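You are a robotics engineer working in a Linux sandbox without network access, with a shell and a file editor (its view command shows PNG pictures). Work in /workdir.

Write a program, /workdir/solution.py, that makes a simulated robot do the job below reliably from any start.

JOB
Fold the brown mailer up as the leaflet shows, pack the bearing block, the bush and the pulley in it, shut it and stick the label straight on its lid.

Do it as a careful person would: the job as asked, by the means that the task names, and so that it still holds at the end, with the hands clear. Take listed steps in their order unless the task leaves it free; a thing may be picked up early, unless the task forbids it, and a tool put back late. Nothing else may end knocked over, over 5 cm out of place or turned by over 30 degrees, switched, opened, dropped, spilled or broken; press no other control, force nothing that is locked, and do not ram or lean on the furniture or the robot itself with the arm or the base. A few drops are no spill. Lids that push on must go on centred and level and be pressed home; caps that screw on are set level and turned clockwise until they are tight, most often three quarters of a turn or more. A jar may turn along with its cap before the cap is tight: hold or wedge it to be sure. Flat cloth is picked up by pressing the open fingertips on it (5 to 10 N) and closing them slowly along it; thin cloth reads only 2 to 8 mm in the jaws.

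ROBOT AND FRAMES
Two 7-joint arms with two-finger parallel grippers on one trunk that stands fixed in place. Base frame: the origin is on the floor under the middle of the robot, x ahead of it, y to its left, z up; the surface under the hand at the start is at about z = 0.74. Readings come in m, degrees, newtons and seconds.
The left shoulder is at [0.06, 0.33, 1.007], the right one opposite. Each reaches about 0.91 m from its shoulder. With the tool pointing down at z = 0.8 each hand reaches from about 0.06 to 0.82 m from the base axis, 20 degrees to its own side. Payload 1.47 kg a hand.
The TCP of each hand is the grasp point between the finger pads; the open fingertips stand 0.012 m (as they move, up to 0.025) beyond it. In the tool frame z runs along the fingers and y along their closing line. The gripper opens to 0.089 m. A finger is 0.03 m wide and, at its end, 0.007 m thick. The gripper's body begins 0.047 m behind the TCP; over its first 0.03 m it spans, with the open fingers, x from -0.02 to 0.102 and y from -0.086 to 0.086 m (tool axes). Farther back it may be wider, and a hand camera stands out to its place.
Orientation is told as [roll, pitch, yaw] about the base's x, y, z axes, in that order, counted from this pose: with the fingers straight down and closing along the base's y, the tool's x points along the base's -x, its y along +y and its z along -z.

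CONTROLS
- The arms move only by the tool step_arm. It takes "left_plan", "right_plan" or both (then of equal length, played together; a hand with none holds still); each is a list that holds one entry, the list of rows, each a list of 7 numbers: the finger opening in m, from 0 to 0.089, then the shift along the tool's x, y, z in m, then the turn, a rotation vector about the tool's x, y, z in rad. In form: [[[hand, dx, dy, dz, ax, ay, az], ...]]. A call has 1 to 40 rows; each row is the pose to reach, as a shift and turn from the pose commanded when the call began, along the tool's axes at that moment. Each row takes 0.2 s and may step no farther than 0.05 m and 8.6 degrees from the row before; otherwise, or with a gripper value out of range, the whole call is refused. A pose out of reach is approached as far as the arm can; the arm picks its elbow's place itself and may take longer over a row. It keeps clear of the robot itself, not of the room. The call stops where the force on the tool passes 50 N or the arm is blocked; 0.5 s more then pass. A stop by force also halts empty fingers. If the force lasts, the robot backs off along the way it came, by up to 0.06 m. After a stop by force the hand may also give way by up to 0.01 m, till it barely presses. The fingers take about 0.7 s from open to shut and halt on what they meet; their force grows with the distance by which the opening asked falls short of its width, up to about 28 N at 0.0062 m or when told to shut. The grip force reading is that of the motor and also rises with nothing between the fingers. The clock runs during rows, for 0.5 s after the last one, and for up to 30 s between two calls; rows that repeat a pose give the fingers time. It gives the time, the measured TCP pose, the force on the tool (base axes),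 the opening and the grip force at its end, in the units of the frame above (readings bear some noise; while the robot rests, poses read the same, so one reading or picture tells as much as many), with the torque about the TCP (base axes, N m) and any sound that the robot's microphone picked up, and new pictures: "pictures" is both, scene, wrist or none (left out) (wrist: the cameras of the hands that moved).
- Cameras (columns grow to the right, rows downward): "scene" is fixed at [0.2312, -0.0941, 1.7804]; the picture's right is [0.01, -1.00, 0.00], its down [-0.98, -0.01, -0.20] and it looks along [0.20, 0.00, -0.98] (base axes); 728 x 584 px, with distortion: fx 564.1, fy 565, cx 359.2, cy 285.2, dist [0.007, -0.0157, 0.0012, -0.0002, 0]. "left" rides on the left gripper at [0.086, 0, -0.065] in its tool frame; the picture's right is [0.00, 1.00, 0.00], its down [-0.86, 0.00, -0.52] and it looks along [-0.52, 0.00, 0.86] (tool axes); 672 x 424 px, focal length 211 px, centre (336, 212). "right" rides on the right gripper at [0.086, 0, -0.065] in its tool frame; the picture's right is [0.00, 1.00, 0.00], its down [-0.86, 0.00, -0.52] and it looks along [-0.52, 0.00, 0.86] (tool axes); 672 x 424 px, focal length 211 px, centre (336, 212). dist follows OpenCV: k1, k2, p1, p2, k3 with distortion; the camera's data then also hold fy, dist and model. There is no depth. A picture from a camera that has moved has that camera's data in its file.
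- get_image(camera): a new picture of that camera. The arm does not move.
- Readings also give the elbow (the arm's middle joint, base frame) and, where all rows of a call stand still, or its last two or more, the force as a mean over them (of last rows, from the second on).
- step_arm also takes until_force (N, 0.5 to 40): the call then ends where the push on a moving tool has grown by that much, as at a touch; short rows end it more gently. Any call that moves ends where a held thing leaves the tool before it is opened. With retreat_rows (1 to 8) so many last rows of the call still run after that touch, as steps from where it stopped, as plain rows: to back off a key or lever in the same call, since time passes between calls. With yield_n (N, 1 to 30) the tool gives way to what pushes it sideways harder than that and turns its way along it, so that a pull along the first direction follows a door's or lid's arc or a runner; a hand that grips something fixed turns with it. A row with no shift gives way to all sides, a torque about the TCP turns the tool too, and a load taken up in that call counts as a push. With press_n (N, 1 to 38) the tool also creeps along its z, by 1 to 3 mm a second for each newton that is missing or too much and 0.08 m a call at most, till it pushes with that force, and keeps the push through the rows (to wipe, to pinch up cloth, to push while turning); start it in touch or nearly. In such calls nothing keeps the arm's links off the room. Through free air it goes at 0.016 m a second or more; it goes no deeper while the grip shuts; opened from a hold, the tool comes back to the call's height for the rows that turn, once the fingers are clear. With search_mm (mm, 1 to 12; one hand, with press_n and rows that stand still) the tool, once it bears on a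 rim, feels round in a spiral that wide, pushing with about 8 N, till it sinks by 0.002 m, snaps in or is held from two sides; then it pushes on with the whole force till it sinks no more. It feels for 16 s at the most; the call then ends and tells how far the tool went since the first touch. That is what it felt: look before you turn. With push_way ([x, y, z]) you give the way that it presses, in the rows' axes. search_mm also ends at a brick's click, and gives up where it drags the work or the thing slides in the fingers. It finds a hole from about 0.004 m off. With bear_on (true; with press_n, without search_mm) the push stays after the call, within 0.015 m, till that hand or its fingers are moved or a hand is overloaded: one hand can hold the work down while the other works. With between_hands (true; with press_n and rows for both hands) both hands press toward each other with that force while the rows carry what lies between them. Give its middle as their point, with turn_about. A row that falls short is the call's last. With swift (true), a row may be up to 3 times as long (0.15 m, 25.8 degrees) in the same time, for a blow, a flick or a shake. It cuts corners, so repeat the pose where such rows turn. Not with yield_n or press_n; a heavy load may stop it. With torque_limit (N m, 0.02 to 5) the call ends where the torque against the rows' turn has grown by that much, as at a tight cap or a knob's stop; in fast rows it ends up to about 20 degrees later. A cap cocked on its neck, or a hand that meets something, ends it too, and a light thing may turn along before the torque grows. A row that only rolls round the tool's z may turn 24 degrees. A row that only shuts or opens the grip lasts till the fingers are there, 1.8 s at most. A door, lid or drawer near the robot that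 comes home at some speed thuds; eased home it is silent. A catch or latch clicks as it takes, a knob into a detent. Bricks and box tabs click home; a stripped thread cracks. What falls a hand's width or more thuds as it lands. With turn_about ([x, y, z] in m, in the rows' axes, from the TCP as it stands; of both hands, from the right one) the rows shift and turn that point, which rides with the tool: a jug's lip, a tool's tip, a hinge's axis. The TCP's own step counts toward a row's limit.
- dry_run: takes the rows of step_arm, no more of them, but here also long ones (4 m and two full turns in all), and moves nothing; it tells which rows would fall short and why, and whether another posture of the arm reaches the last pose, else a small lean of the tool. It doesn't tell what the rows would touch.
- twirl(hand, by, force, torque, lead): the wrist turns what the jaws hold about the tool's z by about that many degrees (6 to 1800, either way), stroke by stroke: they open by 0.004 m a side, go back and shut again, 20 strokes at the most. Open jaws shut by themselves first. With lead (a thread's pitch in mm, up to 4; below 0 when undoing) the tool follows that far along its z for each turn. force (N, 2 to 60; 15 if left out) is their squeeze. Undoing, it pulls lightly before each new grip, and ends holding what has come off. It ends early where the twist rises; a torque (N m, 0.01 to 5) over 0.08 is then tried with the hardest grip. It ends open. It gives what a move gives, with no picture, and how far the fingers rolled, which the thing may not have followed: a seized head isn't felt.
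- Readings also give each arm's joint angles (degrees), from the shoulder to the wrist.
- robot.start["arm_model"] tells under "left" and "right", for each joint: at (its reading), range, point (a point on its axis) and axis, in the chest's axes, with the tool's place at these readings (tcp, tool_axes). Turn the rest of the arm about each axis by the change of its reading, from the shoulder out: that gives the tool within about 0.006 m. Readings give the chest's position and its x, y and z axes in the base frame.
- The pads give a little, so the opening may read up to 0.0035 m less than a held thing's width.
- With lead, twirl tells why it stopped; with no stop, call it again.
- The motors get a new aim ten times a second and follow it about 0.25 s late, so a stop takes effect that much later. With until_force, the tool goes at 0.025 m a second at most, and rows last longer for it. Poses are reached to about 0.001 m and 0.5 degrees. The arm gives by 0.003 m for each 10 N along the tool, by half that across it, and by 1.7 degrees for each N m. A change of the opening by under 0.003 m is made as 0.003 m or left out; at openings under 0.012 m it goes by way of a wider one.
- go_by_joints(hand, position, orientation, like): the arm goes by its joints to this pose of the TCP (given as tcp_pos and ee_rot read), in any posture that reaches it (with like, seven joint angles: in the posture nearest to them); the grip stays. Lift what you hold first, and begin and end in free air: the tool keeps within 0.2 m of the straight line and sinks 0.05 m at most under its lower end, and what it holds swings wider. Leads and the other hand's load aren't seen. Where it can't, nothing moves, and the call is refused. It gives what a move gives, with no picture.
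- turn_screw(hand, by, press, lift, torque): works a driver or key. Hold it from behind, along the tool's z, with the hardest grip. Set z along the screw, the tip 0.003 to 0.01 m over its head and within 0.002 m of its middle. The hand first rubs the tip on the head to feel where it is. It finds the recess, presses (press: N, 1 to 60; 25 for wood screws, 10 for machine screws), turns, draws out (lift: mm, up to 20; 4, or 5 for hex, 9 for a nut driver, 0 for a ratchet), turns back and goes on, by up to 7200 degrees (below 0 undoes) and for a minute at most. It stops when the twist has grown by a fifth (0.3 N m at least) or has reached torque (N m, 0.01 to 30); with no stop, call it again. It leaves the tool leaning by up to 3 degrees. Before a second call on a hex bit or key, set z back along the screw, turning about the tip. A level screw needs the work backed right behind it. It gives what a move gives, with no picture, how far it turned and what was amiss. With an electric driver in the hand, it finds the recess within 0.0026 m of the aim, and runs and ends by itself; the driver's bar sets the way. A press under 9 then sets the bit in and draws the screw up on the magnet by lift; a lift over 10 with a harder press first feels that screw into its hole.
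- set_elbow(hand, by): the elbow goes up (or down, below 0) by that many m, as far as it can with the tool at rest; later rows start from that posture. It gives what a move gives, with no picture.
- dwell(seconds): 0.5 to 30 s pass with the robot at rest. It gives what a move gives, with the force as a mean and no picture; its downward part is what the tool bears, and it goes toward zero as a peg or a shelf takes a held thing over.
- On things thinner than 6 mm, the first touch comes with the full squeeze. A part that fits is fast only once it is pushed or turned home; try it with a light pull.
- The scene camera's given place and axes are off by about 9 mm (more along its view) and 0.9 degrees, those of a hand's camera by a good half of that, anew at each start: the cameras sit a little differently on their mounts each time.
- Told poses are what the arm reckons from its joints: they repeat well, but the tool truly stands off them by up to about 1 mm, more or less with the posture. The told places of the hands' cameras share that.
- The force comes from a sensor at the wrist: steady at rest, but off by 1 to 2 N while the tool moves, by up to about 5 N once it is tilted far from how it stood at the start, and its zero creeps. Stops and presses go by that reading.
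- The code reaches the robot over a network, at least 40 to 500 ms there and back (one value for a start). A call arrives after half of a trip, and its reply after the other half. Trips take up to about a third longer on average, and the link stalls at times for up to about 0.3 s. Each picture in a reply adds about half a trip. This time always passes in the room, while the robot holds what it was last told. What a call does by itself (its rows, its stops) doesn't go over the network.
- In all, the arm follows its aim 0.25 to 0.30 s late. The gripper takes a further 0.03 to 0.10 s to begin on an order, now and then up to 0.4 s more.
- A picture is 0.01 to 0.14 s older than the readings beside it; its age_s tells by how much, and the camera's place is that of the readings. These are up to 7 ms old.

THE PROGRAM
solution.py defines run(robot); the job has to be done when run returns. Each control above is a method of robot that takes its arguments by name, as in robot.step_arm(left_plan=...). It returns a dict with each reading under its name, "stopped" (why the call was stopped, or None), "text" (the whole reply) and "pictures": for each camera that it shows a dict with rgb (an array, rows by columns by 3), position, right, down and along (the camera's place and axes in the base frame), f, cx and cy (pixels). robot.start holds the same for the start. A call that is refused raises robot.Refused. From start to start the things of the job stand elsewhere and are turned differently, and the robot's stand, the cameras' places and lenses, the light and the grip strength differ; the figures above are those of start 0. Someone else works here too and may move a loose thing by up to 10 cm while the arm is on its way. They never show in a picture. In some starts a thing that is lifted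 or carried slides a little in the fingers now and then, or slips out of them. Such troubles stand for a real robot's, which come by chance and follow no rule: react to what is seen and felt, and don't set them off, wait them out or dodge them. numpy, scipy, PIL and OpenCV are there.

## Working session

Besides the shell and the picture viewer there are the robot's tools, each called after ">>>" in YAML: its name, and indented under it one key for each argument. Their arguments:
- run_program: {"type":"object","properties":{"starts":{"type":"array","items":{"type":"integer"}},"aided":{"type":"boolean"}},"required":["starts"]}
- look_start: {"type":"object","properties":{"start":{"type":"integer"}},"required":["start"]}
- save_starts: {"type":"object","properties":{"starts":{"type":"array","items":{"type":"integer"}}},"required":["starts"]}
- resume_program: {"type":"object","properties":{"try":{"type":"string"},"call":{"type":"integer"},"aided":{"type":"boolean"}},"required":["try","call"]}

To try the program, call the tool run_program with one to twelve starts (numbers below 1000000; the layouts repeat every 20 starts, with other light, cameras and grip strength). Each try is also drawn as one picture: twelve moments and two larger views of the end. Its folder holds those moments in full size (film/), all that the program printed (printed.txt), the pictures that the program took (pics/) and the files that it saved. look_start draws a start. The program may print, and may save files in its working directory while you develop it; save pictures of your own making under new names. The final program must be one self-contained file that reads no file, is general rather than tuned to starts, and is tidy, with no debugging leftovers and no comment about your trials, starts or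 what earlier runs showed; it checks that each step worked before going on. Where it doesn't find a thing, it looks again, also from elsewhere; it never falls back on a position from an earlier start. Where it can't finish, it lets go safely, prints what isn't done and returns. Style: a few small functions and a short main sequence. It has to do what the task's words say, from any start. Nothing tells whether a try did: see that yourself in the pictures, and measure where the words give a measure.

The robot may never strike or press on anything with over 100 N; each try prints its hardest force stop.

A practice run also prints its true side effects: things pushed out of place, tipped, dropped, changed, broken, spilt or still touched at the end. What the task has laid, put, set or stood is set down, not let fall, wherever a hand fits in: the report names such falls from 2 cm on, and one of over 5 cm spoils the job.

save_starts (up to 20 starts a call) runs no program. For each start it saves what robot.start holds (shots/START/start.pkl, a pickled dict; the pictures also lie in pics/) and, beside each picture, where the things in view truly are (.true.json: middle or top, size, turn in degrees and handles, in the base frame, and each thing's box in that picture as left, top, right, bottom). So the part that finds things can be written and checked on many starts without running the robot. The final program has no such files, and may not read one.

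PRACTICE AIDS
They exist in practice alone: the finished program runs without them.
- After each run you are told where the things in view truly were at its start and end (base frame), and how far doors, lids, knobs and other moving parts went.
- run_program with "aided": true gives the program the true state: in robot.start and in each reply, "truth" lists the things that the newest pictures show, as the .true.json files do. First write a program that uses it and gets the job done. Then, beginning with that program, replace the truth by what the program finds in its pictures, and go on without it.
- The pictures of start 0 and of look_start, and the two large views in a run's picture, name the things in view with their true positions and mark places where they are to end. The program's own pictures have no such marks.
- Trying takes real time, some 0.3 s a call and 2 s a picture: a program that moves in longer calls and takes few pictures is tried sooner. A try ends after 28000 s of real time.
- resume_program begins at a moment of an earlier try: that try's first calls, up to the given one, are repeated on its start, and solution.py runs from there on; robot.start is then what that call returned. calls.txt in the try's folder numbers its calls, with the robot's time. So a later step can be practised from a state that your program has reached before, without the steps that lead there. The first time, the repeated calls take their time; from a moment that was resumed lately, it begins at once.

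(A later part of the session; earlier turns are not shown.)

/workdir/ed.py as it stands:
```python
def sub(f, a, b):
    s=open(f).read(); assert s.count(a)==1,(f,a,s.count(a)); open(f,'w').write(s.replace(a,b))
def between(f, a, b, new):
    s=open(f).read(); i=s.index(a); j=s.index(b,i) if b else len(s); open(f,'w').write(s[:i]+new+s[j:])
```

```bash
cd /workdir; cat src/a_head.py src/b_motion.py
```

```text
"""Fold a cardboard mailer, pack three parts in it, shut it and label it.

Lengths are in mm and angles in degrees. The mailer's frame has its origin on the table under the
middle of the base panel, x along the box and y toward the lid. A stance is seven numbers: the
place of the fingertips, the turn of the hand, its lean along x and y, and the finger opening.
"""
import re
from contextlib import suppress
from itertools import takewhile

import cv2
import numpy as np
from scipy.optimize import least_squares
from scipy.spatial.transform import Rotation

TABLE = 740.0
REACH = 695.0  # of a wrist from its shoulder
OUTWARD, AHEAD, INWARD = 0.0, -90.0, -180.0  # where the hand's camera stands out
DOWN = np.diag([-1.0, 1.0, -1.0])


class Trouble(Exception):
    """A step did not work."""


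def vec(*values):
    return np.array(values, float)


def heading(angle):
    return vec(np.cos(np.radians(angle)), np.sin(np.radians(angle)))


def rotation(axis, angle):
    return cv2.Rodrigues(np.radians(angle) * np.asarray(axis, float))[0]


def turned(xy, angle):
    return np.asarray(xy, float) @ rotation((0, 0, 1), angle)[:2, :2].T


def wrap(angle, period=360.0):
    return (angle + period / 2) % period - period / 2


# ---------------------------------------------------------------- moving the arms

def tip_length(opening):
    """How far the fingertips stand beyond the TCP."""
    return np.sqrt(55.0 ** 2 - (opening / 2 - 8.9) ** 2) - 29.77


def tool_pose(stance):
    """TCP and tool axes of a stance in the base frame."""
    axes = rotation((-stance[5], stance[4], 0), 1) @ rotation((0, 0, 1), stance[3]) @ DOWN
    return stance[:3] - axes[:, 2] * tip_length(stance[6]), axes


def natural_joints(side, stance):
    """Joint angles of an unswung posture that comes near a stance."""
    tcp, axes = tool_pose(stance)
    wrist = tcp - 250 * axes[:, 2] - vec(60, -330 * side, 0)
    bearing = np.degrees(np.arctan2(wrist[1], wrist[0]))
    return [side * bearing, 0, 0, 115, 0, 65, np.clip(side * (bearing - stance[3]) - 180, -170, 170)]


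def row_count(change, step):
    """How many rows a change of stance takes."""
    lean = np.hypot(*change[4:6])
    shift = np.linalg.norm(change[:3]) + 0.45 * lean + 0.3 * abs(change[6])
    only_rolls = np.abs(np.delete(change, 3)).max() < 1e-6
    return int(max(shift / step, np.hypot(change[3], lean) / (23 if only_rolls else 8.2)) - 1e-6) + 1


class Hand:
    def __init__(self, rig, name):
        self.rig, self.name = rig, name
        self.side = 1 if name == 'right' else -1
        self.shoulder = vec(60, -330 * self.side)
        turn = -self.side * (rig.reply[name + '_joint angles'][6] + 180)
        self.stance = vec(0, 0, 0, turn, 0, 0, np.clip(self.opening(), 0, 89))
        self.zero, self.mount, self.white = np.zeros(3), np.zeros(6), None
        self.resync()

    def measured(self):
        reply = self.rig.reply
        axes = Rotation.from_euler('xyz', reply[self.name + '_ee_rot'], degrees=True).as_matrix() @ DOWN
        back = -axes[:, 2]
        lean = back[:2] / np.sinc(np.arccos(min(back[2], 1)) / np.pi) * 180 / np.pi
        flat = rotation((lean[1], -lean[0], 0), 1) @ axes @ DOWN
        turn = self.stance[3] + wrap(np.degrees(np.arctan2(flat[1, 0], flat[0, 0])) - self.stance[3])
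        tip = 1000 * vec(*reply[self.name + '_tcp_pos']) - back * tip_length(self.stance[6])
        return np.r_[tip, turn, lean, self.stance[6]]

    def resync(self):
        self.stance = self.measured()

    def force(self):
        reply = self.rig.reply
        return vec(*reply.get(self.name + '_mean force', reply[self.name + '_force'])) - self.zero

    def opening(self):
        return 1000 * self.rig.reply[self.name + '_opening']

    def holds(self):
        return self.opening() > self.stance[6] + 3

    def solids(self):
        """The corners of generous shapes round each finger and round the gripper's body."""
        tcp, axes = tool_pose(self.stance)
        pad, tip = self.opening() / 2, tip_length(self.opening())
        finger = vec(*[(x, y, z) for x in (-22, 22) for y, z in ((pad - 6, tip + 6), (pad + 14, tip + 6), (pad / 2 - 6, -55), (pad + 60, -55))])
        body = np.mgrid[-45:46:90, -55:56:110, -400:-39:360].reshape(3, -1).T
        return tcp + vec(finger, finger * (1, -1, 1), body) @ axes.T

    def shifted(self, x=0, y=0, z=0, opening=None):
        stance = self.stance + vec(x, y, z, 0, 0, 0, 0)
        stance[6] = stance[6] if opening is None else opening
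        return stance

    def rows(self, ways, step=45.0):
        """Rows along stances; a way is a stance, or a stance with the longest step toward it."""
        rows, last = [], self.stance
        for way in ways:
            goal, longest = way if isinstance(way, tuple) else (way, step)
            rows += list(np.linspace(last, goal, row_count(goal - last, longest) + 1)[1:])
            last = goal
        return rows

    def go(self, *ways, step=45.0, rest=0, **options):
        rows = self.rows(ways, step)
        return self.rig.play({self: rows + [(rows or [self.stance])[-1]] * rest}, **options)

    def jump(self, stance):
        """Go by the joints, which also brings the arm back to an unswung posture."""
        tcp, axes = tool_pose(np.r_[stance[:6], self.stance[6]])
        self.rig.order(
            self.rig.robot.go_by_joints, hand=self.name, position=(tcp / 1000).tolist(),
            orientation=Rotation.from_matrix(axes @ DOWN).as_euler('xyz', degrees=True).tolist(),
            like=[float(q) for q in natural_joints(self.side, stance)])
        self.stance = np.r_[stance[:6], self.stance[6]]

    def give(self, force):
        """How far the arm yields to a force on the fingertips."""
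        reach = self.stance[:2] - self.shoulder
        axes = rotation((0, 0, 1), np.degrees(np.arctan2(reach[1], reach[0])))
        far = np.linalg.norm(reach) / 500
        return axes @ vec((0.68, 0, 0.36 * far), (0, 0.7 * far ** 2, 0), (0.36 * far, 0, 0.68 * far)) @ axes.T @ force

    def tare(self):
        self.zero = self.zero + self.force()

    def bear(self, force, within):
        """Lean on what the fingertips touch until it pushes back with this force."""
        touch = self.stance[:3]
        for _ in range(4):
            missing = force - self.force()
            if np.linalg.norm(missing) < within:
                return
            self.go(self.shifted(*-self.give(missing)), step=4, rest=2)
            if np.linalg.norm(self.measured()[:3] - touch) > 9:
                raise Trouble('the fingertips found no hold')

    def pushing(self, stance, down):
        """The stance to ask for so that the fingertips press down there with this force."""
        return stance - np.r_[self.give(vec(0, 0, down)), 0, 0, 0, 0]

    def back_off(self):
        """Take the load off, let go and draw the fingers back along their length."""
        touch = np.r_[self.measured()[:3], self.stance[3:]]
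        touch[6] = max(touch[6], 18 * (self.opening() > 1.5))
        back = -tool_pose(touch)[1][:, 2]
        way = np.clip((TABLE + 100 - touch[2]) / max(back[2], 0.1), 0, 110)
        self.go((touch, 10), touch + np.r_[way * back, 0, 0, 0, 0], step=30)

    def astray(self):
        """Whether the elbow has wandered far from its natural place, or the tool from its stance."""
        return abs(self.rig.reply[self.name + '_joint angles'][2]) > 50 or np.abs(self.measured() - self.stance).max() > 1.5


class Rig:
    def __init__(self, robot):
        self.robot, self.reply, self.clicks = robot, robot.start, 0
        self.hands = self.left, self.right = Hand(self, 'left'), Hand(self, 'right')

    def other(self, hand):
        return self.left if hand is self.right else self.right

    def order(self, control, **arguments):
        try:
            self.reply = control(**arguments)
        except self.robot.Refused as refusal:
            raise Trouble(f'a move was refused: {refusal}')

    def together(self, *ways, **options):
        """Move both hands in step; a way is their stances, or these with the longest step toward them."""
        plans = {hand: [hand.stance] for hand in self.hands}
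        for way in ways + ways[-1:]:
            stances, step = way if isinstance(way, tuple) else (way, 45)
            count = max(row_count(stances[hand] - plans[hand][-1], step) for hand in self.hands)
            for hand, rows in plans.items():
                rows += list(np.linspace(rows[-1], stances[hand], count + 1)[1:])
        return self.play({hand: rows[1:] for hand, rows in plans.items()}, **options)

    def play(self, plans, **options):
        """Play rows for one hand or both. Tells whether the call ended at a touch."""
        length = max(len(rows) for rows in plans.values())
        plans = {hand: rows + (rows or [hand.stance])[-1:] * (length - len(rows)) for hand, rows in plans.items()}
        done = 0
        while done < length:
            call = {}
            for hand, rows in plans.items():
                tcp, axes = tool_pose(hand.stance)
                call[hand.name + '_plan'] = [[
                    [row[6] / 1000, *(axes.T @ (pose[0] - tcp) / 1000), *Rotation.from_matrix(axes.T @ pose[1]).as_rotvec()]
                    for row, pose in ((row, tool_pose(row)) for row in rows[done:done + 40])]]
            call = {key: np.array(plan).tolist() for key, plan in call.items()}
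            self.order(self.robot.step_arm, **call, **options)
            self.clicks += ' '.join(re.findall('heard:.*', self.reply['text'])).count('click')
            stopped = self.reply['stopped'] or ''
            short = 'out of reach' in self.reply['text']
            found = re.search(r'row (\d+)', self.reply['text']) if stopped or short else None
            done = done + int(found.group(1)) if found else min(done + 40, length)
            for hand, rows in plans.items():
                hand.stance = rows[done - 1].copy()
            if 'held thing left' in stopped:  # a stop also takes the load off the idle hand
                plans = {hand: plans.get(hand, [hand.stance] * length) for hand in self.hands}
            for hand in self.hands if stopped else plans if short else ():
                hand.resync()
            if short:
                raise Trouble('a pose is out of reach')
            if 'held thing left' in stopped:
                done -= 1
            elif stopped and 'until_force' in options and 'limit' not in stopped:
                return True
            elif stopped:
                raise Trouble('the arm was stopped: ' + stopped)
        return False


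class Frame:
    """A place and a turn on the table. For a hand, x counts toward that hand's own side."""

    def __init__(self, *pose):
        self.pose = vec(*pose)

    @property
    def origin(self):
        return self.pose[:2]

    @property
    def yaw(self):
        return self.pose[2]

    def local(self, xy):
        return turned(xy - self.origin, -self.yaw)

    def point(self, x, y, z=0.0):
        return np.r_[self.origin + turned((x, y), self.yaw), TABLE + z]

    def contains(self, xy, x, y):
        """Whether a place is within this x and y of the origin."""
        return (np.abs(self.local(xy)) < (x, y)).all(-1)

    def lies_at(self, frame, distance, angle):
        return frame.contains(self.origin, distance, distance) and abs(wrap(self.yaw - frame.yaw)) < angle

    def direction(self, hand, x, y):
        return np.r_[turned((-hand.side * x, y), self.yaw), 0]

    def stance(self, hand, x, y, z, turn, lean=(0, 0), opening=0):
        """The stance whose lowest fingertip corner is at height z; far out, the hand leans to get there."""
        stance = np.r_[self.point(-hand.side * x, y, z), wrap(self.yaw - 90) - hand.side * (270 + turn),
                       self.direction(hand, *lean)[:2], opening]
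        reach = stance[:2] + 4.3 * stance[4:6] - hand.shoulder
        stance[4:6] -= reach * max(0.0, 1 - REACH / np.linalg.norm(reach)) / 4.3
        stance[2] += np.abs(tool_pose(stance)[1][2, :2]) @ (15, 7 + opening / 2)
        return stance

    def centred(self, hand, x, y, z, *rest):
        """The stance with the point between the fingertips at height z."""
        stance = self.stance(hand, x, y, z, *rest)
        stance[2] = TABLE + z
        return stance

    def padded(self, hand, x, z, opening, lean, finger):
        """The stance with the tip of the outer (1) or inner (-1) finger's pad at x and z."""
        x, z = vec(x, z) - finger * opening / 2 * heading(-lean)
        return self.centred(hand, x, 0, z, AHEAD, (lean, 0), opening)
```

```bash
cd /workdir; cat src/d_place.py src/f_pack.py; cat mk2.sh; cat /tmp/d.py; cat dev/x226.py; tail -40 runs/167_start86/log.txt
```

```text
# ---------------------------------------------------------------- trying a step till it has worked

def above(x, y):
    """A frame square to the robot, as near to this place as both hands easily come."""
    return Frame(np.clip(x, 400, 550), np.clip(y, -100, 150), 90)


def hover(hand, box, turn=OUTWARD, z=170):
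    return above(*box.origin).stance(hand, 200, -20, z, turn, opening=89)


def stand_back(rig, box, turn=OUTWARD):
    """Take both hands off the mailer, the one that bears least first, to where they see it."""
    low = [hand for hand in sorted(rig.hands, key=lambda hand: hand.force()[2]) if hand.stance[2] < TABLE + 100]
    try:
        for hand in low:
            hand.back_off()
    except Trouble:  # one arm may be in the other's way
        for hand in reversed(low):
            hand.back_off()
    rig.together({hand: np.r_[hover(hand, box, turn)[:6], hand.stance[6]] for hand in rig.hands},
                 {hand: hover(hand, box, turn) for hand in rig.hands})
    for hand in rig.hands:
        if hand.astray():
            with suppress(Trouble):  # the hand swings about on the way, so this is done high over the lid
                hand.go(hover(hand, box, turn, 310))
                hand.jump(hand.stance)
            hand.go(hover(hand, box, turn), rest=1)
        hand.tare()


def inspect(rig, box, worked=()):
    """Stand back and find the mailer, from other places and in a wider search if need be."""
    for turn, search in ((OUTWARD, 36), (AHEAD, 36), (OUTWARD, 180), (AHEAD, 180)):
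        try:
            stand_back(rig, box, turn)
        except Trouble as trouble:
            print(f'stand back: {trouble}')
            continue
        if box.locate(look(*rig.hands), worked, search):
            return
    raise Trouble('lost sight of the mailer')


def carry_home(rig, box, flat):
    """Slide the mailer toward its place with both hands: on its flat side flaps, or against its finished side walls."""
    def stances(frame, z=0, force=0):
        if flat:
            return {hand: hand.pushing(frame.stance(hand, 187, 0, 2.5 + z, OUTWARD, (8, 0), 10), force) for hand in rig.hands}
        return {hand: frame.stance(hand, 104.5 + 0.7 * (z - force), -10, 14 + z, AHEAD, (50, 0)) for hand in rig.hands}

    way = np.r_[box.home.origin - box.origin, wrap(box.home.yaw - box.yaw)]
    rig.together(stances(box, 110), stances(box, 14), (stances(box), 8), (stances(box, 0, 8), 4),
                 *[(stances(Frame(*box.pose[:3] + share * way), 0, 8), 10) for share in np.linspace(0, 1, 13)],
                 (stances(box.home, 14), 8), stances(box.home, 110))
    box.pose[:3] += way


def bring_home(rig, box):
    """Put the mailer back if it has been shifted or turned far from its place, unless its sides are half made."""
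    sides = box.pose[places(side_flaps(1) + side_flaps(-1))]
    for _ in range(2):
        if box.home and not box.lies_at(box.home, 35, 10) and (sides.max() < 8 or sides.min() == 90):
            with suppress(Trouble):
                carry_home(rig, box, sides.max() < 8)
            inspect(rig, box)


def insist(rig, box, what, work, flaps=(), done=None, tries=5):
    """Do some work on these flaps and look at the outcome, until it is done (or, with no such test, has met no trouble)."""
    for _ in range(tries):
        bring_home(rig, box)
        smooth = True
        try:
            work()
        except Trouble as trouble:
            print(f'{what}: {trouble}')
            smooth = False
        inspect(rig, box, flaps)
        if done() if done else smooth:
            return
    raise Trouble(f'could not {what}')


def moved(box, *hands, worked=(), by=7):
    """Look at the mailer again. Tells whether it no longer lies where it was seen."""
    before = box.pose[:3].copy()
    box.locate(look(*hands), worked)
    return np.linalg.norm((box.pose[:3] - before) * (1, 1, 2)) > by


def confirm(box, *hands, **options):
    if moved(box, *hands, **options):
        raise Trouble('the mailer has moved')


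# ---------------------------------------------------------------- finding the things

HUB = (0.0, 37.0)  # middle of the smallest circle round the blank


def survey(rig):
    """Find the blank, and true the hands' cameras on it."""
    views = [View(hand, rig.reply['pictures'][hand.name]) for hand in rig.hands]
    box = Mailer(500, 0, 0)
    box.seek(views, 200, 180)
    for height in (210, 260, 190):
        middle = above(*box.point(*HUB)[:2])
        for turn in (AHEAD, OUTWARD):
            rig.together({hand: middle.stance(hand, 150, 0, height, turn, opening=89) for hand in rig.hands})
            views += look(*rig.hands)
        box.seek(views[-4:], 200, 180)
        if min(fit_edges(box, views, np.r_[20, 20, 5, box.pose[3:]], rig.hands)) > 0.6:
            return box, views
        views = []
    raise Trouble('could not find the mailer')


def scout(hand, what, find):
    """Look for a thing from several places over the hand's side of the table."""
    for x, y, turn in ((450, 330, AHEAD), (560, 250, AHEAD), (420, 430, INWARD), (480, 330, OUTWARD), (450, 220, INWARD)):
        hand.go(hand.shifted(z=TABLE + 260 - hand.stance[2]), Frame(x, 0, 90).stance(hand, y, 0, 260, turn, opening=89), rest=2)
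        found = find(look(hand))
        if found:
            return found
    raise Trouble(f'could not find the {what}')


# ---------------------------------------------------------------- bringing the blank into place

SLIGHT = 15.0  # a turn that is made on the way, without calling at the pivot


def course(box, goal, pivot):
    """Small steps that take the blank to the pivot, turn it there and take it on to the goal."""
    turn = wrap(goal.yaw - box.yaw)
    marks = [np.r_[box.point(*HUB)[:2], 0]] + [np.r_[pivot, 0], np.r_[pivot, turn]] * int(abs(turn) > SLIGHT)
    marks.append(np.r_[goal.point(*HUB)[:2], turn])
    steps = [marks[0]]
    for start, end in zip(marks, marks[1:]):
        steps += list(np.linspace(start, end, int(np.linalg.norm((end - start) * (1, 1, 3)) / 9) + 2)[1:])
    return [Mailer(*(step[:2] - turned(HUB, box.yaw + step[2])), box.yaw + step[2]) for step in steps]


def drag(rig, box, place):
    """Press a hand on the middle of the blank and draw it toward a place."""
    def stance(xy, z, force=0):
        return hand.pushing(Frame(*xy, 90).stance(hand, 0, 0, z, AHEAD, opening=40), force)

    hub = box.point(*HUB)[:2]
    hand, other = sorted(rig.hands, key=lambda hand: hand.side * hub[1])
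    other.go(hover(other, Frame(*min(hub, place, key=lambda xy: other.side * xy[1]), 90), z=200))
    hand.go(stance(hub, 130), stance(hub, 14), rest=1)
    confirm(box, other)
    hand.go((stance(hub, 3, 10), 5), (stance(place, 3, 10), 12), rest=1)
    box.pose[:2] += 0.8 * (place - hub)


def slide(rig, box, goal, pivot, feeder, edge):
    """Take the blank along its course as far as one grip allows, or drag it where there is no room for that grip.

    The closed hands stand in opposite corners between an ear and a side flap, lower where these hang over the table's edge.
    """
    turn = wrap(goal.yaw - box.yaw)
    way = np.copysign(1, turn)
    flip = 180 * (abs(wrap(box.yaw - 90 - 20 * way)) > 90)

    def corners(step, gap=0.0, z=-0.7):
        frame = Frame(*step.origin, step.yaw + flip)
        stances = {hand: frame.stance(hand, 154 + gap, hand.side * way * (72 + gap), z, AHEAD, (-12, 0)) for hand in rig.hands}
        return {hand: stance - vec(0, 0, np.interp(edge - stance[0], (30, 80), (0, 3)), 0, 0, 0, 0) for hand, stance in stances.items()}

    def at_ease(step):
        leans = [np.hypot(*stance[4:6]) for stance in corners(step).values()]
        room = min(-cv2.pointPolygonTest(feeder, tuple(stance[:2]), True) for stance in corners(step, 12).values())
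        return max(leans) < 17 and room > 45 and way * wrap(step.yaw + flip - 90) < 118

    steps = list(takewhile(at_ease, course(box, goal, pivot)))
    if len(steps) < 2:
        return drag(rig, box, pivot if abs(turn) > SLIGHT else goal.point(*HUB)[:2])
    rig.together(corners(box, 12, 130), corners(box, 12, 14))
    confirm(box, *rig.hands)
    rig.together((corners(box, 12), 4), (corners(box), 4), *[corners(step) for step in steps + steps[-1:] * 3],
                 *[corners(steps[-1], 4, z) for z in (3, 110)])
    box.pose[:3] = steps[-1].pose[:3]


def make_room(rig, parts, steps, views):
    """Set aside the parts that lie in the way of the blank or of the hands round it."""
    taken = [step.solids()[..., :2].reshape(-1, 2) for step in steps]
    taken.append([steps[-1].point(270, y)[:2] for y in (-170, 140)])
    hull = cv2.convexHull(np.concatenate(taken).astype('f4'))
    bare = cv2.erode((plan_of(views, 0, lambda view: view.bare) > 0.5).astype('u1'), np.ones((55, 55)))
    spots = [spot for spot in PLAN[::5, ::5][bare[::5, ::5] > 0] if spot[0] < 640 and spot[1] > steps[-1].origin[1]
             and cv2.pointPolygonTest(hull, tuple(spot), True) < -70]
    for name, part in parts.items():
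        if cv2.pointPolygonTest(hull, tuple(part.origin), True) > -55:
            def cost(spot):
                nearest = min(np.linalg.norm(spot - other.origin) for other in parts.values() if other is not part)
                return np.linalg.norm(spot - part.origin) + 20 * max(105 - nearest, 0)

            if spots:
                set_aside(rig.left, parts, name, Frame(*min(spots, key=cost), 90))


def prepare(rig):
    """Find everything and bring the blank before the robot, lid toward it, with room to work."""
    box, views = survey(rig)
    edge = find_edge(views[-2:])
    label = find_label(views, edge) or scout(rig.right, 'label', lambda views: find_label(views, edge))
    parts = {name: find_part(views, name) or scout(rig.left, name, lambda views: find_part(views, name)) for name in PARTS}
    feeder = np.array([label.point(x, y)[:2] for x, y in ((-60, 33), (60, 33), (60, -110), (-60, -110))], 'f4')
    goal = Frame(np.clip(470, edge + 125, edge + 245), max(feeder[:, 1].max() + 320, -10), 90)
    pivot = vec(np.clip(420, edge + 70, edge + 205), max(feeder[:, 1].max() + 270, 0))
    make_room(rig, parts, course(box, goal, pivot), views)
    inspect(rig, box)
    insist(rig, box, 'slide the blank into place', lambda: slide(rig, box, goal, pivot, feeder, edge), [],
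           lambda: box.lies_at(goal, 15, 4), tries=10)
    box.home = goal
    return box, parts, label, edge


# ---------------------------------------------------------------- handling the parts

PARTS = {  # colour, width in the jaws, where along it they grip, their place in the mailer and their lean there
    'bearing block': ('blue', 38, -9, (50, -6), (-9, -5)),
    'bush': ('brass', 31, 0, (0, 23), (0, -18)),
    'pulley': ('red', 49, 0, (-45, -9), (9, -3)),
}
GRIP_HEIGHT = 4.5


def grip_frame(parts, name):
    """The frame to grip a part in: across the block, and for a round part clear of its neighbours."""
    part = parts[name]
    if name == 'bearing block':
        return part

    def room(frame):
        return min(75, *[np.linalg.norm(frame.point(x, 0)[:2] - other.origin)
                         for x in (-45, 45) for other in parts.values() if other is not part])

    return max((Frame(*part.origin, yaw) for yaw in (90, 60, 120, 30, 150, 0)), key=room)


def draw_part(hand, box, part, along, across=0.0):
    """Press on a part that has fallen near a wall of the mailer, and draw it so far."""
    def stance(z):
        return box.stance(hand, x + 4 * np.sign(along), y, z, AHEAD, (30 * np.sign(along), 0))

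    (x, y), way = box.local(part.origin), box.direction(hand, along, across)[:2]
    hand.go(stance(120), stance(60), rest=2)
    if hand.go(stance(7), step=6, until_force=3):
        hand.go(hand.shifted(z=-2), hand.shifted(*way, -2), step=8)
        part.pose[:2] += way
    hand.go(hand.shifted(z=30))


def pick(hand, parts, name, box=None):
    """Find a part where it now lies, clear of the folded mailer if there is one, grip it and lift it over the others."""
    _, width, along, _, lean = PARTS[name]

    def stance(z, opening=width + 30):
        return grip_frame(parts, name).stance(hand, 0, along, z, AHEAD, (0, lean[1]), opening)

    for _ in range(7):
        hand.go(hand.shifted(z=max(0, TABLE + 120 - hand.stance[2])), stance(120, 89), rest=2)
        expected = parts[name]
        parts[name] = find_part(look(hand), name) or scout(hand, name, lambda views: find_part(views, name))
        if np.linalg.norm(parts[name].origin - expected.origin) > 20:
            continue
        if box and box.contains(parts[name].origin, 180, 135):
            x, y = box.local(parts[name].origin)
            draw_part(hand, box, parts[name], 220 - x, -15 - max(y, 0))
            continue
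        hand.go(stance(60), stance(26), rest=1)
        if hand.go(stance(GRIP_HEIGHT), step=6, until_force=5):
            continue
        hand.go(hand.shifted(opening=width - 9))
        if not hand.holds():  # it may have tumbled onto its side
            hand.go(hand.shifted(opening=7))
        if hand.holds():
            hand.go(hand.shifted(z=30), step=15, rest=1)
        if hand.holds():
            return
        hand.go(hand.shifted(opening=width + 30))
    raise Trouble(f'could not pick up the {name}')


def set_down(hand, stance):
    """Lower what the hand holds until it touches, and let go; stance(z, opening) is the way down."""
    hand.go(stance(GRIP_HEIGHT + 14, hand.stance[6]), step=20, rest=1)
    if not hand.holds():
        raise Trouble('it slipped out')
    hand.go(stance(GRIP_HEIGHT - 2, hand.stance[6]), step=4, until_force=3)
    hand.go(hand.shifted(opening=hand.opening() + 7))
    hand.go(stance(60, hand.stance[6]), stance(100, hand.stance[6]))


def set_on_table(hand, name, spot, height):
    """Carry a part at this height to a spot on the table and set it down."""
    _, _, along, _, lean = PARTS[name]

    def stance(z, opening):
        return spot.stance(hand, 0, along, z, AHEAD, (0, lean[1]), opening)

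    hand.go(hand.shifted(z=max(0, TABLE + height - hand.stance[2])), stance(height, hand.stance[6]), step=30)
    set_down(hand, stance)


def set_aside(hand, parts, name, spot):
    for _ in range(4):
        pick(hand, parts, name)
        try:
            set_on_table(hand, name, spot, 30)
            parts[name] = spot
            return
        except Trouble as trouble:
            print(f'set the {name} aside: {trouble}')
            if hand.holds():
                return set_on_table(hand, name, grip_frame(parts, name), 30)
            parts[name] = Frame(*(parts[name].origin + spot.origin) / 2, 90)
    raise Trouble(f'could not set the {name} aside')


def packed(rig, box, parts, name):
    """Look whether a part lies in the mailer, with room for a wing between it and the side wall."""
    rig.left.go(box.stance(rig.left, 60, -30, 170, OUTWARD, opening=89), rest=2)
    part = find_part(look(*rig.hands), name, 14)
    parts[name] = part or parts[name]
    return part is not None and box.contains(part.origin, 83 - PARTS[name][1] / 2, 50)


def pack_part(rig, box, parts, name):
    hand = rig.left
    (x, y), lean = PARTS[name][3:]

    def stance(z, opening):
        return box.stance(hand, x + lean[0] * z / 114, y - max(z - 75, 0), z + 3, AHEAD, lean, opening)

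    def work():
        hand.go(hover(hand, box, AHEAD, 140))
        if box.contains(parts[name].origin, 90, 50):
            return draw_part(hand, box, parts[name], -25 * np.sign(box.local(parts[name].origin)[0]))
        pick(hand, parts, name, box)
        try:
            hand.go(*[box.stance(hand, 175, y - 25, z, AHEAD, (0, lean[1]), hand.stance[6]) for z in (35, 85)], step=30)
            for _ in range(3):
                hand.go(stance(80, hand.stance[6]), step=30, rest=1)
                if not moved(box, rig.right):
                    break
            set_down(hand, stance)
        finally:
            if hand.holds():
                set_on_table(hand, name, grip_frame(parts, name), 85)

    insist(rig, box, f'pack the {name}', work, [], lambda: packed(rig, box, parts, name), tries=7)


def pack(rig, box, parts):
    for name in PARTS:
        pack_part(rig, box, parts, name)
    for name in PARTS:
        if not packed(rig, box, parts, name):
            pack_part(rig, box, parts, name)
#!/bin/bash
cd /workdir; cat src/*.py dev/hook.py "$@" > solution.py; python3 -m py_compile solution.py && echo ok; date +%T
DROPS = [('bearing block', 70, -5, 84), ('bush', 50, -76, 84), ('pulley', 64, -10, 84)]
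def run(robot):
    rig = Rig(Spy(robot))
    for c in ('scene', 'left', 'right'): rig.robot.get_image(camera=c)
    t = true_frame(); box = DEV['box'] = Mailer(*t.pose); box.home = Frame(470, -10, 90)
    box.locked([f for f in FLAPS if f not in (BASE, LID, TUCK) and f[0] != 'wing'])
    parts = {n: Frame(*(1000 * vec(*TRUTH[n]['centre'][:2])), 90) for n in PARTS}
    def show(tag):
        rig.robot.get_image(camera='scene'); t = true_frame()
        say(tag, 'box', t.pose, [(t.local(1000 * vec(*TRUTH[n]['centre'][:2])), TRUTH[n]['tilt']) for n in PARTS])
    show('start')
    stand_back(rig, box); views = look(*rig.hands); stand_back(rig, box, AHEAD); views += look(*rig.hands); stand_back(rig, box)
    fit_edges(box, views, np.r_[1, 1, 0.3, 0 * box.pose[3:]], rig.hands)
    say(packed(rig, box, parts, 'bearing block'), box.local(parts['bearing block'].origin))
    global draw_part
    _d = draw_part
    def draw_part(*a): _d(*a); show('drawn')
    hand = rig.left
    try:
        for name, x, y, z in DROPS:
            hand.go(hover(hand, box, AHEAD, 140)); pick(hand, parts, name, box)
            lean = PARTS[name][4]
            hand.go(*[box.stance(hand, 175, -30, h, AHEAD, (0, lean[1]), hand.stance[6]) for h in (35, 85)], box.stance(hand, x, y, z, AHEAD, (0, lean[1]), hand.stance[6]), step=30, rest=2)
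            hand.go(hand.shifted(opening=PARTS[name][1] + 14), rest=3); hand.go(hand.shifted(z=40))
            inspect(rig, box); show('dropped ' + name)
            if not packed(rig, box, parts, name): pack_part(rig, box, parts, name)
            show('packed')
        shut(rig, box); peek('shut')
    except Trouble as e: say(e)
False [141.2 -29. ]
15 t=554 run<<module> l tip [200.4 -17.1] 139.7 err [ 0.2  0.1 -0.3] F [ 0.2 -0.1] -0.1 op 88.4 q3 -11 q7 18 
16 t=556 pick<run l tip [141.9 -38. ] 120.9 err [-0.4 -0.  -0.4] F [-0.3 -0.1] -0.1 op 88.4 q3 -8 q7 26 
17 PART find_part<pick bearing block true [496. 129. 748.] tilt 0 inbox [141.8 -28. ] err [-2.7 -2.2  0.7]
18 t=558 draw_part<draw_part l tip [143.3 -25.6] 63.8 err [-0.3 -0.2  0.3] F [ 0.2 -0.6] -0.1 op 0.0 q3 -6 q7 -27 
19 t=561 draw_part<draw_part l tip [143.5 -26.8] 18.2 err [0. 0. 0.] F [ 0.4 -0. ] 0.3 op 0.0 q3 -7 q7 -35 
20 t=564 draw_part<draw_part l tip [222.6 -41.1] 18.0 err [-1.3  0.7  1.9] F [-1.4  0.5] 4.6 op 0.0 q3 -11 q7 -41 
21 t=566 draw_part<draw_part l tip [224.5 -40.8] 46.0 err [ 0.6  0.9 -0.2] F [ 0.1 -0.6] -0.2 op 0.0 q3 -12 q7 -37 
drawn box [465.  -12.   89.4] [(array([220.4, -43.8]), 0), (array([352.8, -80.5]), 0), (array([ 423.6, -162.8]), 0)]
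23 t=568 pick<run l tip [222.  -48.5] 121.0 err [ 0.8  0.7 -0.3] F [0.2 0. ] -0.1 op 88.7 q3 -12 q7 17 
24 PART find_part<pick bearing block true [511. 208. 748.] tilt 0 inbox [221.  -41.9] err [-2.2 -2.  -0.6]
25 t=570 pick<run l tip [220.2 -48. ] 26.9 err [ 0.4  0.7 -0.4] F [ 0.3 -0.2] -0.2 op 68.0 q3 -10 q7 13 
26 t=572 pick<run l tip [220.3 -47.9] 5.0 err [ 0.5  0.8 -0.8] F [-0.3 -0. ] 0.0 op 68.0 q3 -10 q7 12 
27 t=573 pick<run l tip [219.9 -48.2] 5.5 err [ 0.2  0.5 -0.3] F [0.4 0.2] 0.0 op 38.1 q3 -10 q7 12 
28 t=574 pick<run l tip [219.9 -48.1] 35.6 err [ 0.2  0.6 -0.2] F [-0.  -0.3] -1.2 op 38.1 q3 -10 q7 13 
29 t=577 run<<module> l tip [70.6 -4.6] 85.2 err [ 0.6  0.4 -0.2] F [-0.5 -0.3] -1.1 op 38.1 q3 -3 q7 29 
30 t=579 run<<module> l tip [69.6 -4.6] 85.9 err [-0.4  0.4  0.6] F [ 0.1 -0.3] 0.0 op 52.4 q3 -3 q7 29 
31 t=580 run<<module> l tip [70.2 -4.4] 125.5 err [0.2 0.6 0.2] F [ 0.2 -0.1] -0.3 op 52.4 q3 -3 q7 29 
32 t=583 stand_back<inspect l tip [201.1 -16.8] 170.4 err [0.8 0.4 0.4] F [0.3 0.1] 0.0 op 88.7 q3 -12 q7 108 
32 t=583 stand_back<inspect r tip [199.7 -23.1] 170.0 err [ 0.  -0.3  0. ] F [0.1 0.2] 0.1 op 88.4 q3 2 q7 106 
34 t=583 LOOK inspect<run [0.72, 0.79]  at [465.  -12.   89.4] tilt 0 err [-0.4 -1.3 -0.3] 
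dropped bearing block box [465.  -12.   89.4] [(array([70. , -0.3]), 0), (array([352.8, -80.5]), 0), (array([ 423.6, -162.8]), 0)]
36 t=586 packed<run l tip [ 59.5 -29.7] 169.5 err [-0.5  0.3 -0.5] F [-0.4 -0.3] -0.1 op 88.7 q3 -10 q7 120 
38 PART find_part<packed bearing block true [466.  58. 751.] tilt 0 inbox [70.4  1.4] err [ 1. -5.  2.]
===== pack the bearing block 38
39 t=590 pack_part<run l tip [200.8 -16.4] 139.8 err [ 0.5  0.4 -0.2] F [-0.2 -0.4] -0.2 op 88.7 q3 -11 q7 18 
40 t=593 draw_part<draw_part l tip [61.6  1. ] 64.0 err [0.2 0.7 0.5] F [-0.6  0. ] -0.7 op 0.0 q3 -4 q7 53 
41 t=595 draw_part<draw_part l tip [61.2  0.7] 21.0 err [0. 0. 0.] F [ 0.  -0.4] 0.9 op 0.0 q3 -4 q7 55 
42 t=597 draw_part<draw_part l tip [37.2  0.8] 21.0 err [1.1 0.1 1.9] F [1.4 1.2] 4.5 op 0.0 q3 -3 q7 56 
43 t=599 draw_part<draw_part l tip [37.1  1.9] 48.2 err [ 1.   1.1 -0.8] F [-0.2  0.1] -0.3 op 0.0 q3 -36 q7 41 
drawn box [464.  -12.   88.9] [(array([47. , -1.1]), 0), (array([353.6, -77.9]), 0), (array([ 425.3, -159.5]), 0)]
45 t=600 back_off<stand_back l tip [37.5  2.2] 49.7 err [0. 0. 0.] F [-0.1 -0.1] -0.2 op 0.0 q3 -36 q7 41 
46 t=601 back_off<stand_back l tip [37.6  2.3] 49.6 err [0. 0. 0.] F [0. 0.] -0.3 op 0.0 q3 -36 q7 41 
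47 t=602 back_off<stand_back l tip [37.5  2.2] 49.6 err [0. 0. 0.] F [0. 0.] -0.2 op 0.0 q3 -36 q7 41 
48 t=603 back_off<stand_back l tip [37.6  2.3] 49.6 err [0. 0. 0.] F [-0.1 -0. ] -0.4 op 0.0 q3 -36 q7 41 
49 t=604 back_off<stand_back l tip [37.5  2.2] 49.6 err [0. 0. 0.] F [-0.1 -0. ] -0.3 op 0.0 q3 -36 q7 41 
50 t=606 back_off<stand_back l tip [37.6  2.2] 49.6 err [0. 0. 0.] F [-0.1 -0.1] -0.3 op 0.0 q3 -36 q7 41 
51 t=607 back_off<stand_back l tip [37.5  2.3] 49.6 err [0. 0. 0.] F [ 0.  -0.1] -0.2 op 0.0 q3 -36 q7 41 
52 t=608 back_off<stand_back l tip [37.5  2.2] 49.6 err [0. 0. 0.] F [-0.1 -0.1] -0.3 op 0.0 q3 -36 q7 41 
lost sight of the mailer
```

```bash
cd /workdir; python3 - <<'E'
from ed import *
sub('src/f_pack.py', "AHEAD, (30 * np.sign(along), 0))", "AHEAD, (np.clip(along, -8, 30), 0))")
E
grep -n "np.clip(along" src/f_pack.py; ./mk2.sh /tmp/d.py dev/x226.py
```

```text
29:        return box.stance(hand, x + 4 * np.sign(along), y, z, AHEAD, (np.clip(along, -8, 30), 0))
ok
03:04:26
```

>>> resume_program:
  try: "163_start86"
  call: 248
  aided: true

```text
start 86: the program ran to its end; ended at 865 s after 180 calls; force stops 0; side effects: ship block was dropped, not set down; ship pulley was dropped, not set down; bearing block was let fall 7 cm into its place; pulley was let fall 6 cm into its place; picture: runs/168_start86/film.png
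truly, at the start (base frame, m): brown mailer middle [0.453, 0.035, 0.741], turned -140.0 degrees; bearing block middle [0.381, 0.26, 0.748], turned -55.0 degrees; brown mailer inside top [0.455, 0.032, 0.743], turned -140.0 degrees; bush middle [0.471, 0.285, 0.748], turned -31.0 degrees; pulley middle [0.623, 0.231, 0.748], turned 140.0 degrees; label middle [0.443, -0.448, 0.815], turned -106.0 degrees; brown mailer right back ear middle [0.415, -0.105, 0.741], turned to 0.0 degrees (shut 90.0, open 0.0); brown mailer back wall middle [0.507, -0.031, 0.741], turned to -0.0 degrees (shut 90.0, open 0.0); brown mailer right lid wing middle [0.476, -0.166, 0.741], turned to 0.0 degrees (shut 90.0, open 0.0); brown mailer lid middle [0.561, -0.096, 0.741], turned to -0.0 degrees (shut 90.0, open 0.0); brown mailer right outer wall middle [0.352, -0.048, 0.741], turned to -0.0 degrees (shut 90.0, open 0.0); brown mailer right wall top middle [0.325, -0.07, 0.741], turned to 0.0 degrees (shut 90.0, open 0.0); brown mailer right inner wall middle [0.299, -0.092, 0.741], turned to 0.0 degrees (shut 90.0, open 0.0); brown mailer tuck flap middle [0.612, -0.158, 0.741], turned to -0.0 degrees (shut 90.0, open 0.0); brown mailer right front ear middle [0.308, 0.024, 0.741], turned to -0.0 degrees (shut 90.0, open 0.0); brown mailer left back ear middle [0.598, 0.046, 0.741], turned to 0.0 degrees (shut 90.0, open 0.0)
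truly, at the end (base frame, m): label middle [0.443, -0.448, 0.815], turned -106.0 degrees; brown mailer right wall top middle [0.466, 0.083, 0.805], turned to 87.5 degrees (shut 90.0, open 0.0); brown mailer left wall top middle [0.463, -0.107, 0.805], turned to 87.3 degrees (shut 90.0, open 0.0); brown mailer right outer wall middle [0.466, 0.087, 0.773], turned to 89.6 degrees (shut 90.0, open 0.0); brown mailer left outer wall middle [0.463, -0.11, 0.773], turned to 89.6 degrees (shut 90.0, open 0.0); brown mailer right lid wing middle [0.465, 0.075, 0.78], turned to 91.5 degrees (shut 90.0, open 0.0); brown mailer left lid wing middle [0.462, -0.098, 0.78], turned to 91.4 degrees (shut 90.0, open 0.0); brown mailer right inner wall middle [0.466, 0.08, 0.774], turned to 91.9 degrees (shut 90.0, open 0.0); brown mailer left inner wall middle [0.463, -0.103, 0.774], turned to 92.0 degrees (shut 90.0, open 0.0); brown mailer lid middle [0.464, -0.012, 0.803], turned to 90.8 degrees (shut 90.0, open 0.0); brown mailer front wall middle [0.519, -0.013, 0.773], turned to 89.2 degrees (shut 90.0, open 0.0); brown mailer back wall middle [0.411, -0.011, 0.773], turned to 91.2 degrees (shut 90.0, open 0.0); label feeder middle [0.491, -0.462, 0.777], turned -106.0 degrees; leaflet middle [0.873, 0.079, 0.873], turned -93.0 degrees
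truly, parts that move: brown mailer right back ear turns from 90 (shut) to 0 (open) degrees: 0 at the start, 0 to 89.5 on the way, 89.5 at the end; brown mailer back wall turns from 90 (shut) to 0 (open) degrees: -0 at the start, -0 to 91.2 on the way, 91.2 at the end; brown mailer right lid wing turns from 90 (shut) to 0 (open) degrees: 0 at the start, 0 to 172 on the way, 91.5 at the end; brown mailer lid turns from 90 (shut) to 0 (open) degrees: -0 at the start, -1.3 to 90.8 on the way, 90.8 at the end; brown mailer right outer wall turns from 90 (shut) to 0 (open) degrees: -0 at the start, -0 to 89.7 on the way, 89.6 at the end; brown mailer right wall top turns from 90 (shut) to 0 (open) degrees: 0 at the start, 0 to 89.1 on the way, 87.5 at the end; brown mailer right inner wall turns from 90 (shut) to 0 (open) degrees: 0 at the start, 0 to 91.9 on the way, 91.9 at the end; brown mailer tuck flap turns from 90 (shut) to 0 (open) degrees: -0 at the start, -0 to 116.9 on the way, 88.8 at the end
start box [465.  -12.   89.4] [(array([141.3, -29.6]), 0), (array([352.8, -80.5]), 0), (array([ 423.6, -162.8]), 0)]
survey err [ 1.1 -0.3] -0.2 [0.63, 0.76, 0.76, 0.56] [-1.7 -0.2  8.7  0.3 -0.2 -0. ] [ 3.3 -1.9  5.5 -0.2  0.  -0.3]
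False [140.9 -28.7]
drawn box [465.  -12.   89.4] [(array([218.5, -44.8]), 0), (array([352.8, -80.5]), 0), (array([ 423.6, -162.8]), 0)]
dropped bearing block box [465.  -12.   89.4] [(array([69. , -0.3]), 0), (array([352.8, -80.5]), 0), (array([ 423.6, -162.8]), 0)]
drawn box [465.  -12.   89.4] [(array([46. , -0.5]), 0), (array([352.8, -80.5]), 0), (array([ 423.6, -162.8]), 0)]
packed box [465.  -12.   89.4] [(array([46. , -0.5]), 0), (array([352.8, -80.5]), 0), (array([ 423.6, -162.8]), 0)]
dropped bush box [465.  -12.   89.4] [(array([46. , -0.5]), 0), (array([  24.1, -206.8]), 0), (array([ 423.6, -162.8]), 0)]
packed box [465.  -12.   89.4] [(array([46. , -0.5]), 0), (array([-1.3, 26. ]), 0), (array([ 423.6, -162.8]), 0)]
dropped pulley box [465.  -12.   89.4] [(array([46. , -0.5]), 0), (array([-1.3, 26. ]), 0), (array([ 63.1, -13.4]), 0)]
drawn box [465.  -12.   89.4] [(array([46. , -0.5]), 0), (array([-1.3, 26. ]), 0), (array([ 38.1, -13.6]), 0)]
packed box [465.  -12.   89.4] [(array([46. , -0.5]), 0), (array([-1.3, 26. ]), 0), (array([ 38.1, -13.6]), 0)]
177 t=863 LOOK inspect<shut [0.79, 0.8] BAD at [464.  -12.   89.4] tilt 0 err [-0.4 -2.7 -0.3] l=86/91 t=88/-99 wR=91/91 wL=47/92
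   180 shut fw=89.2 bw=91.2 l=90.8 owR=89.6 owL=89.6 rR=87.3 rL=87.5 iwR=92.0 iwL=91.9 wR=91.4 wL=91.5 box [464. -12.  89.] clicks 0
```

```bash
cd /workdir; cat src/*.py > solution.py; python3 -m py_compile solution.py && echo ok; mkdir -p old/src14; cp src/*.py old/src14/; diff <(cat old/src13/*.py) solution.py; wc solution.py
```

```text
ok
260a261,264
>     def contains(self, xy, x, y):
>         """Whether a place is within this x and y of the origin."""
>         return (np.abs(self.local(xy)) < (x, y)).all(-1)
> 
262c266
<         return np.abs(frame.local(self.origin)).max() < distance and abs(wrap(self.yaw - frame.yaw)) < angle
---
>         return frame.contains(self.origin, distance, distance) and abs(wrap(self.yaw - frame.yaw)) < angle
823c827,831
<     hand.go((stance(0, 7, 0), 6), (stance(0, 0, 0), 2.5))
---
>     for depth in range(5):  # feel for the table
>         hand.go(stance(0, 7, -depth), step=6, rest=2)
>         if hand.force()[2] > 1.5:
>             break
>     hand.go(stance(0, 0, -depth), step=2.5)
1088,1089c1096,1110
< def pick(hand, parts, name):
<     """Find a part where it now lies, grip it and lift it clear of the others."""
---
> def draw_part(hand, box, part, along, across=0.0):
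>     """Press on a part that has fallen near a wall of the mailer, and draw it so far."""
>     def stance(z):
>         return box.stance(hand, x + 4 * np.sign(along), y, z, AHEAD, (np.clip(along, -8, 30), 0))
> 
>     (x, y), way = box.local(part.origin), box.direction(hand, along, across)[:2]
>     hand.go(stance(120), stance(60), rest=2)
>     if hand.go(stance(7), step=6, until_force=3):
>         hand.go(hand.shifted(z=-2), hand.shifted(*way, -2), step=8)
>         part.pose[:2] += way
>     hand.go(hand.shifted(z=30))
> 
> 
> def pick(hand, parts, name, box=None):
>     """Find a part where it now lies, clear of the folded mailer if there is one, grip it and lift it over the others."""
1100a1122,1125
>         if box and box.contains(parts[name].origin, 180, 135):
>             x, y = box.local(parts[name].origin)
>             draw_part(hand, box, parts[name], 220 - x, -15 - max(y, 0))
>             continue
1104a1130,1131
>         if not hand.holds():  # it may have tumbled onto its side
>             hand.go(hand.shifted(opening=7))
1150c1177
<     """Look into the mailer for a part."""
---
>     """Look whether a part lies in the mailer, with room for a wing between it and the side wall."""
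1154c1181
<     return part is not None and (np.abs(box.local(part.origin)) < (85, 50)).all()
---
>     return part is not None and box.contains(part.origin, 83 - PARTS[name][1] / 2, 50)
1159c1186
<     _, width, _, (x, y), lean = PARTS[name]
---
>     (x, y), lean = PARTS[name][3:]
1166c1193,1195
<         pick(hand, parts, name)
---
>         if box.contains(parts[name].origin, 90, 50):
>             return draw_part(hand, box, parts[name], -25 * np.sign(box.local(parts[name].origin)[0]))
>         pick(hand, parts, name, box)
1168c1197
<             hand.go(*[box.stance(hand, 175, y - 25, z, AHEAD, (0, lean[1]), width - 9) for z in (35, 85)], step=30)
---
>             hand.go(*[box.stance(hand, 175, y - 25, z, AHEAD, (0, lean[1]), hand.stance[6]) for z in (35, 85)], step=30)
1170c1199
<                 hand.go(stance(80, width - 9), step=30, rest=1)
---
>                 hand.go(stance(80, hand.stance[6]), step=30, rest=1)
1372c1401
<     white = PLAN[(plan_of(views, LID_TOP, lambda view: view.bare) > 0.5) & (np.abs(box.local(PLAN)) < (82, 46)).all(-1)]
---
>     white = PLAN[(plan_of(views, LID_TOP, lambda view: view.bare) > 0.5) & box.contains(PLAN, 82, 46)]
 1460  8619 67515 solution.py
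```

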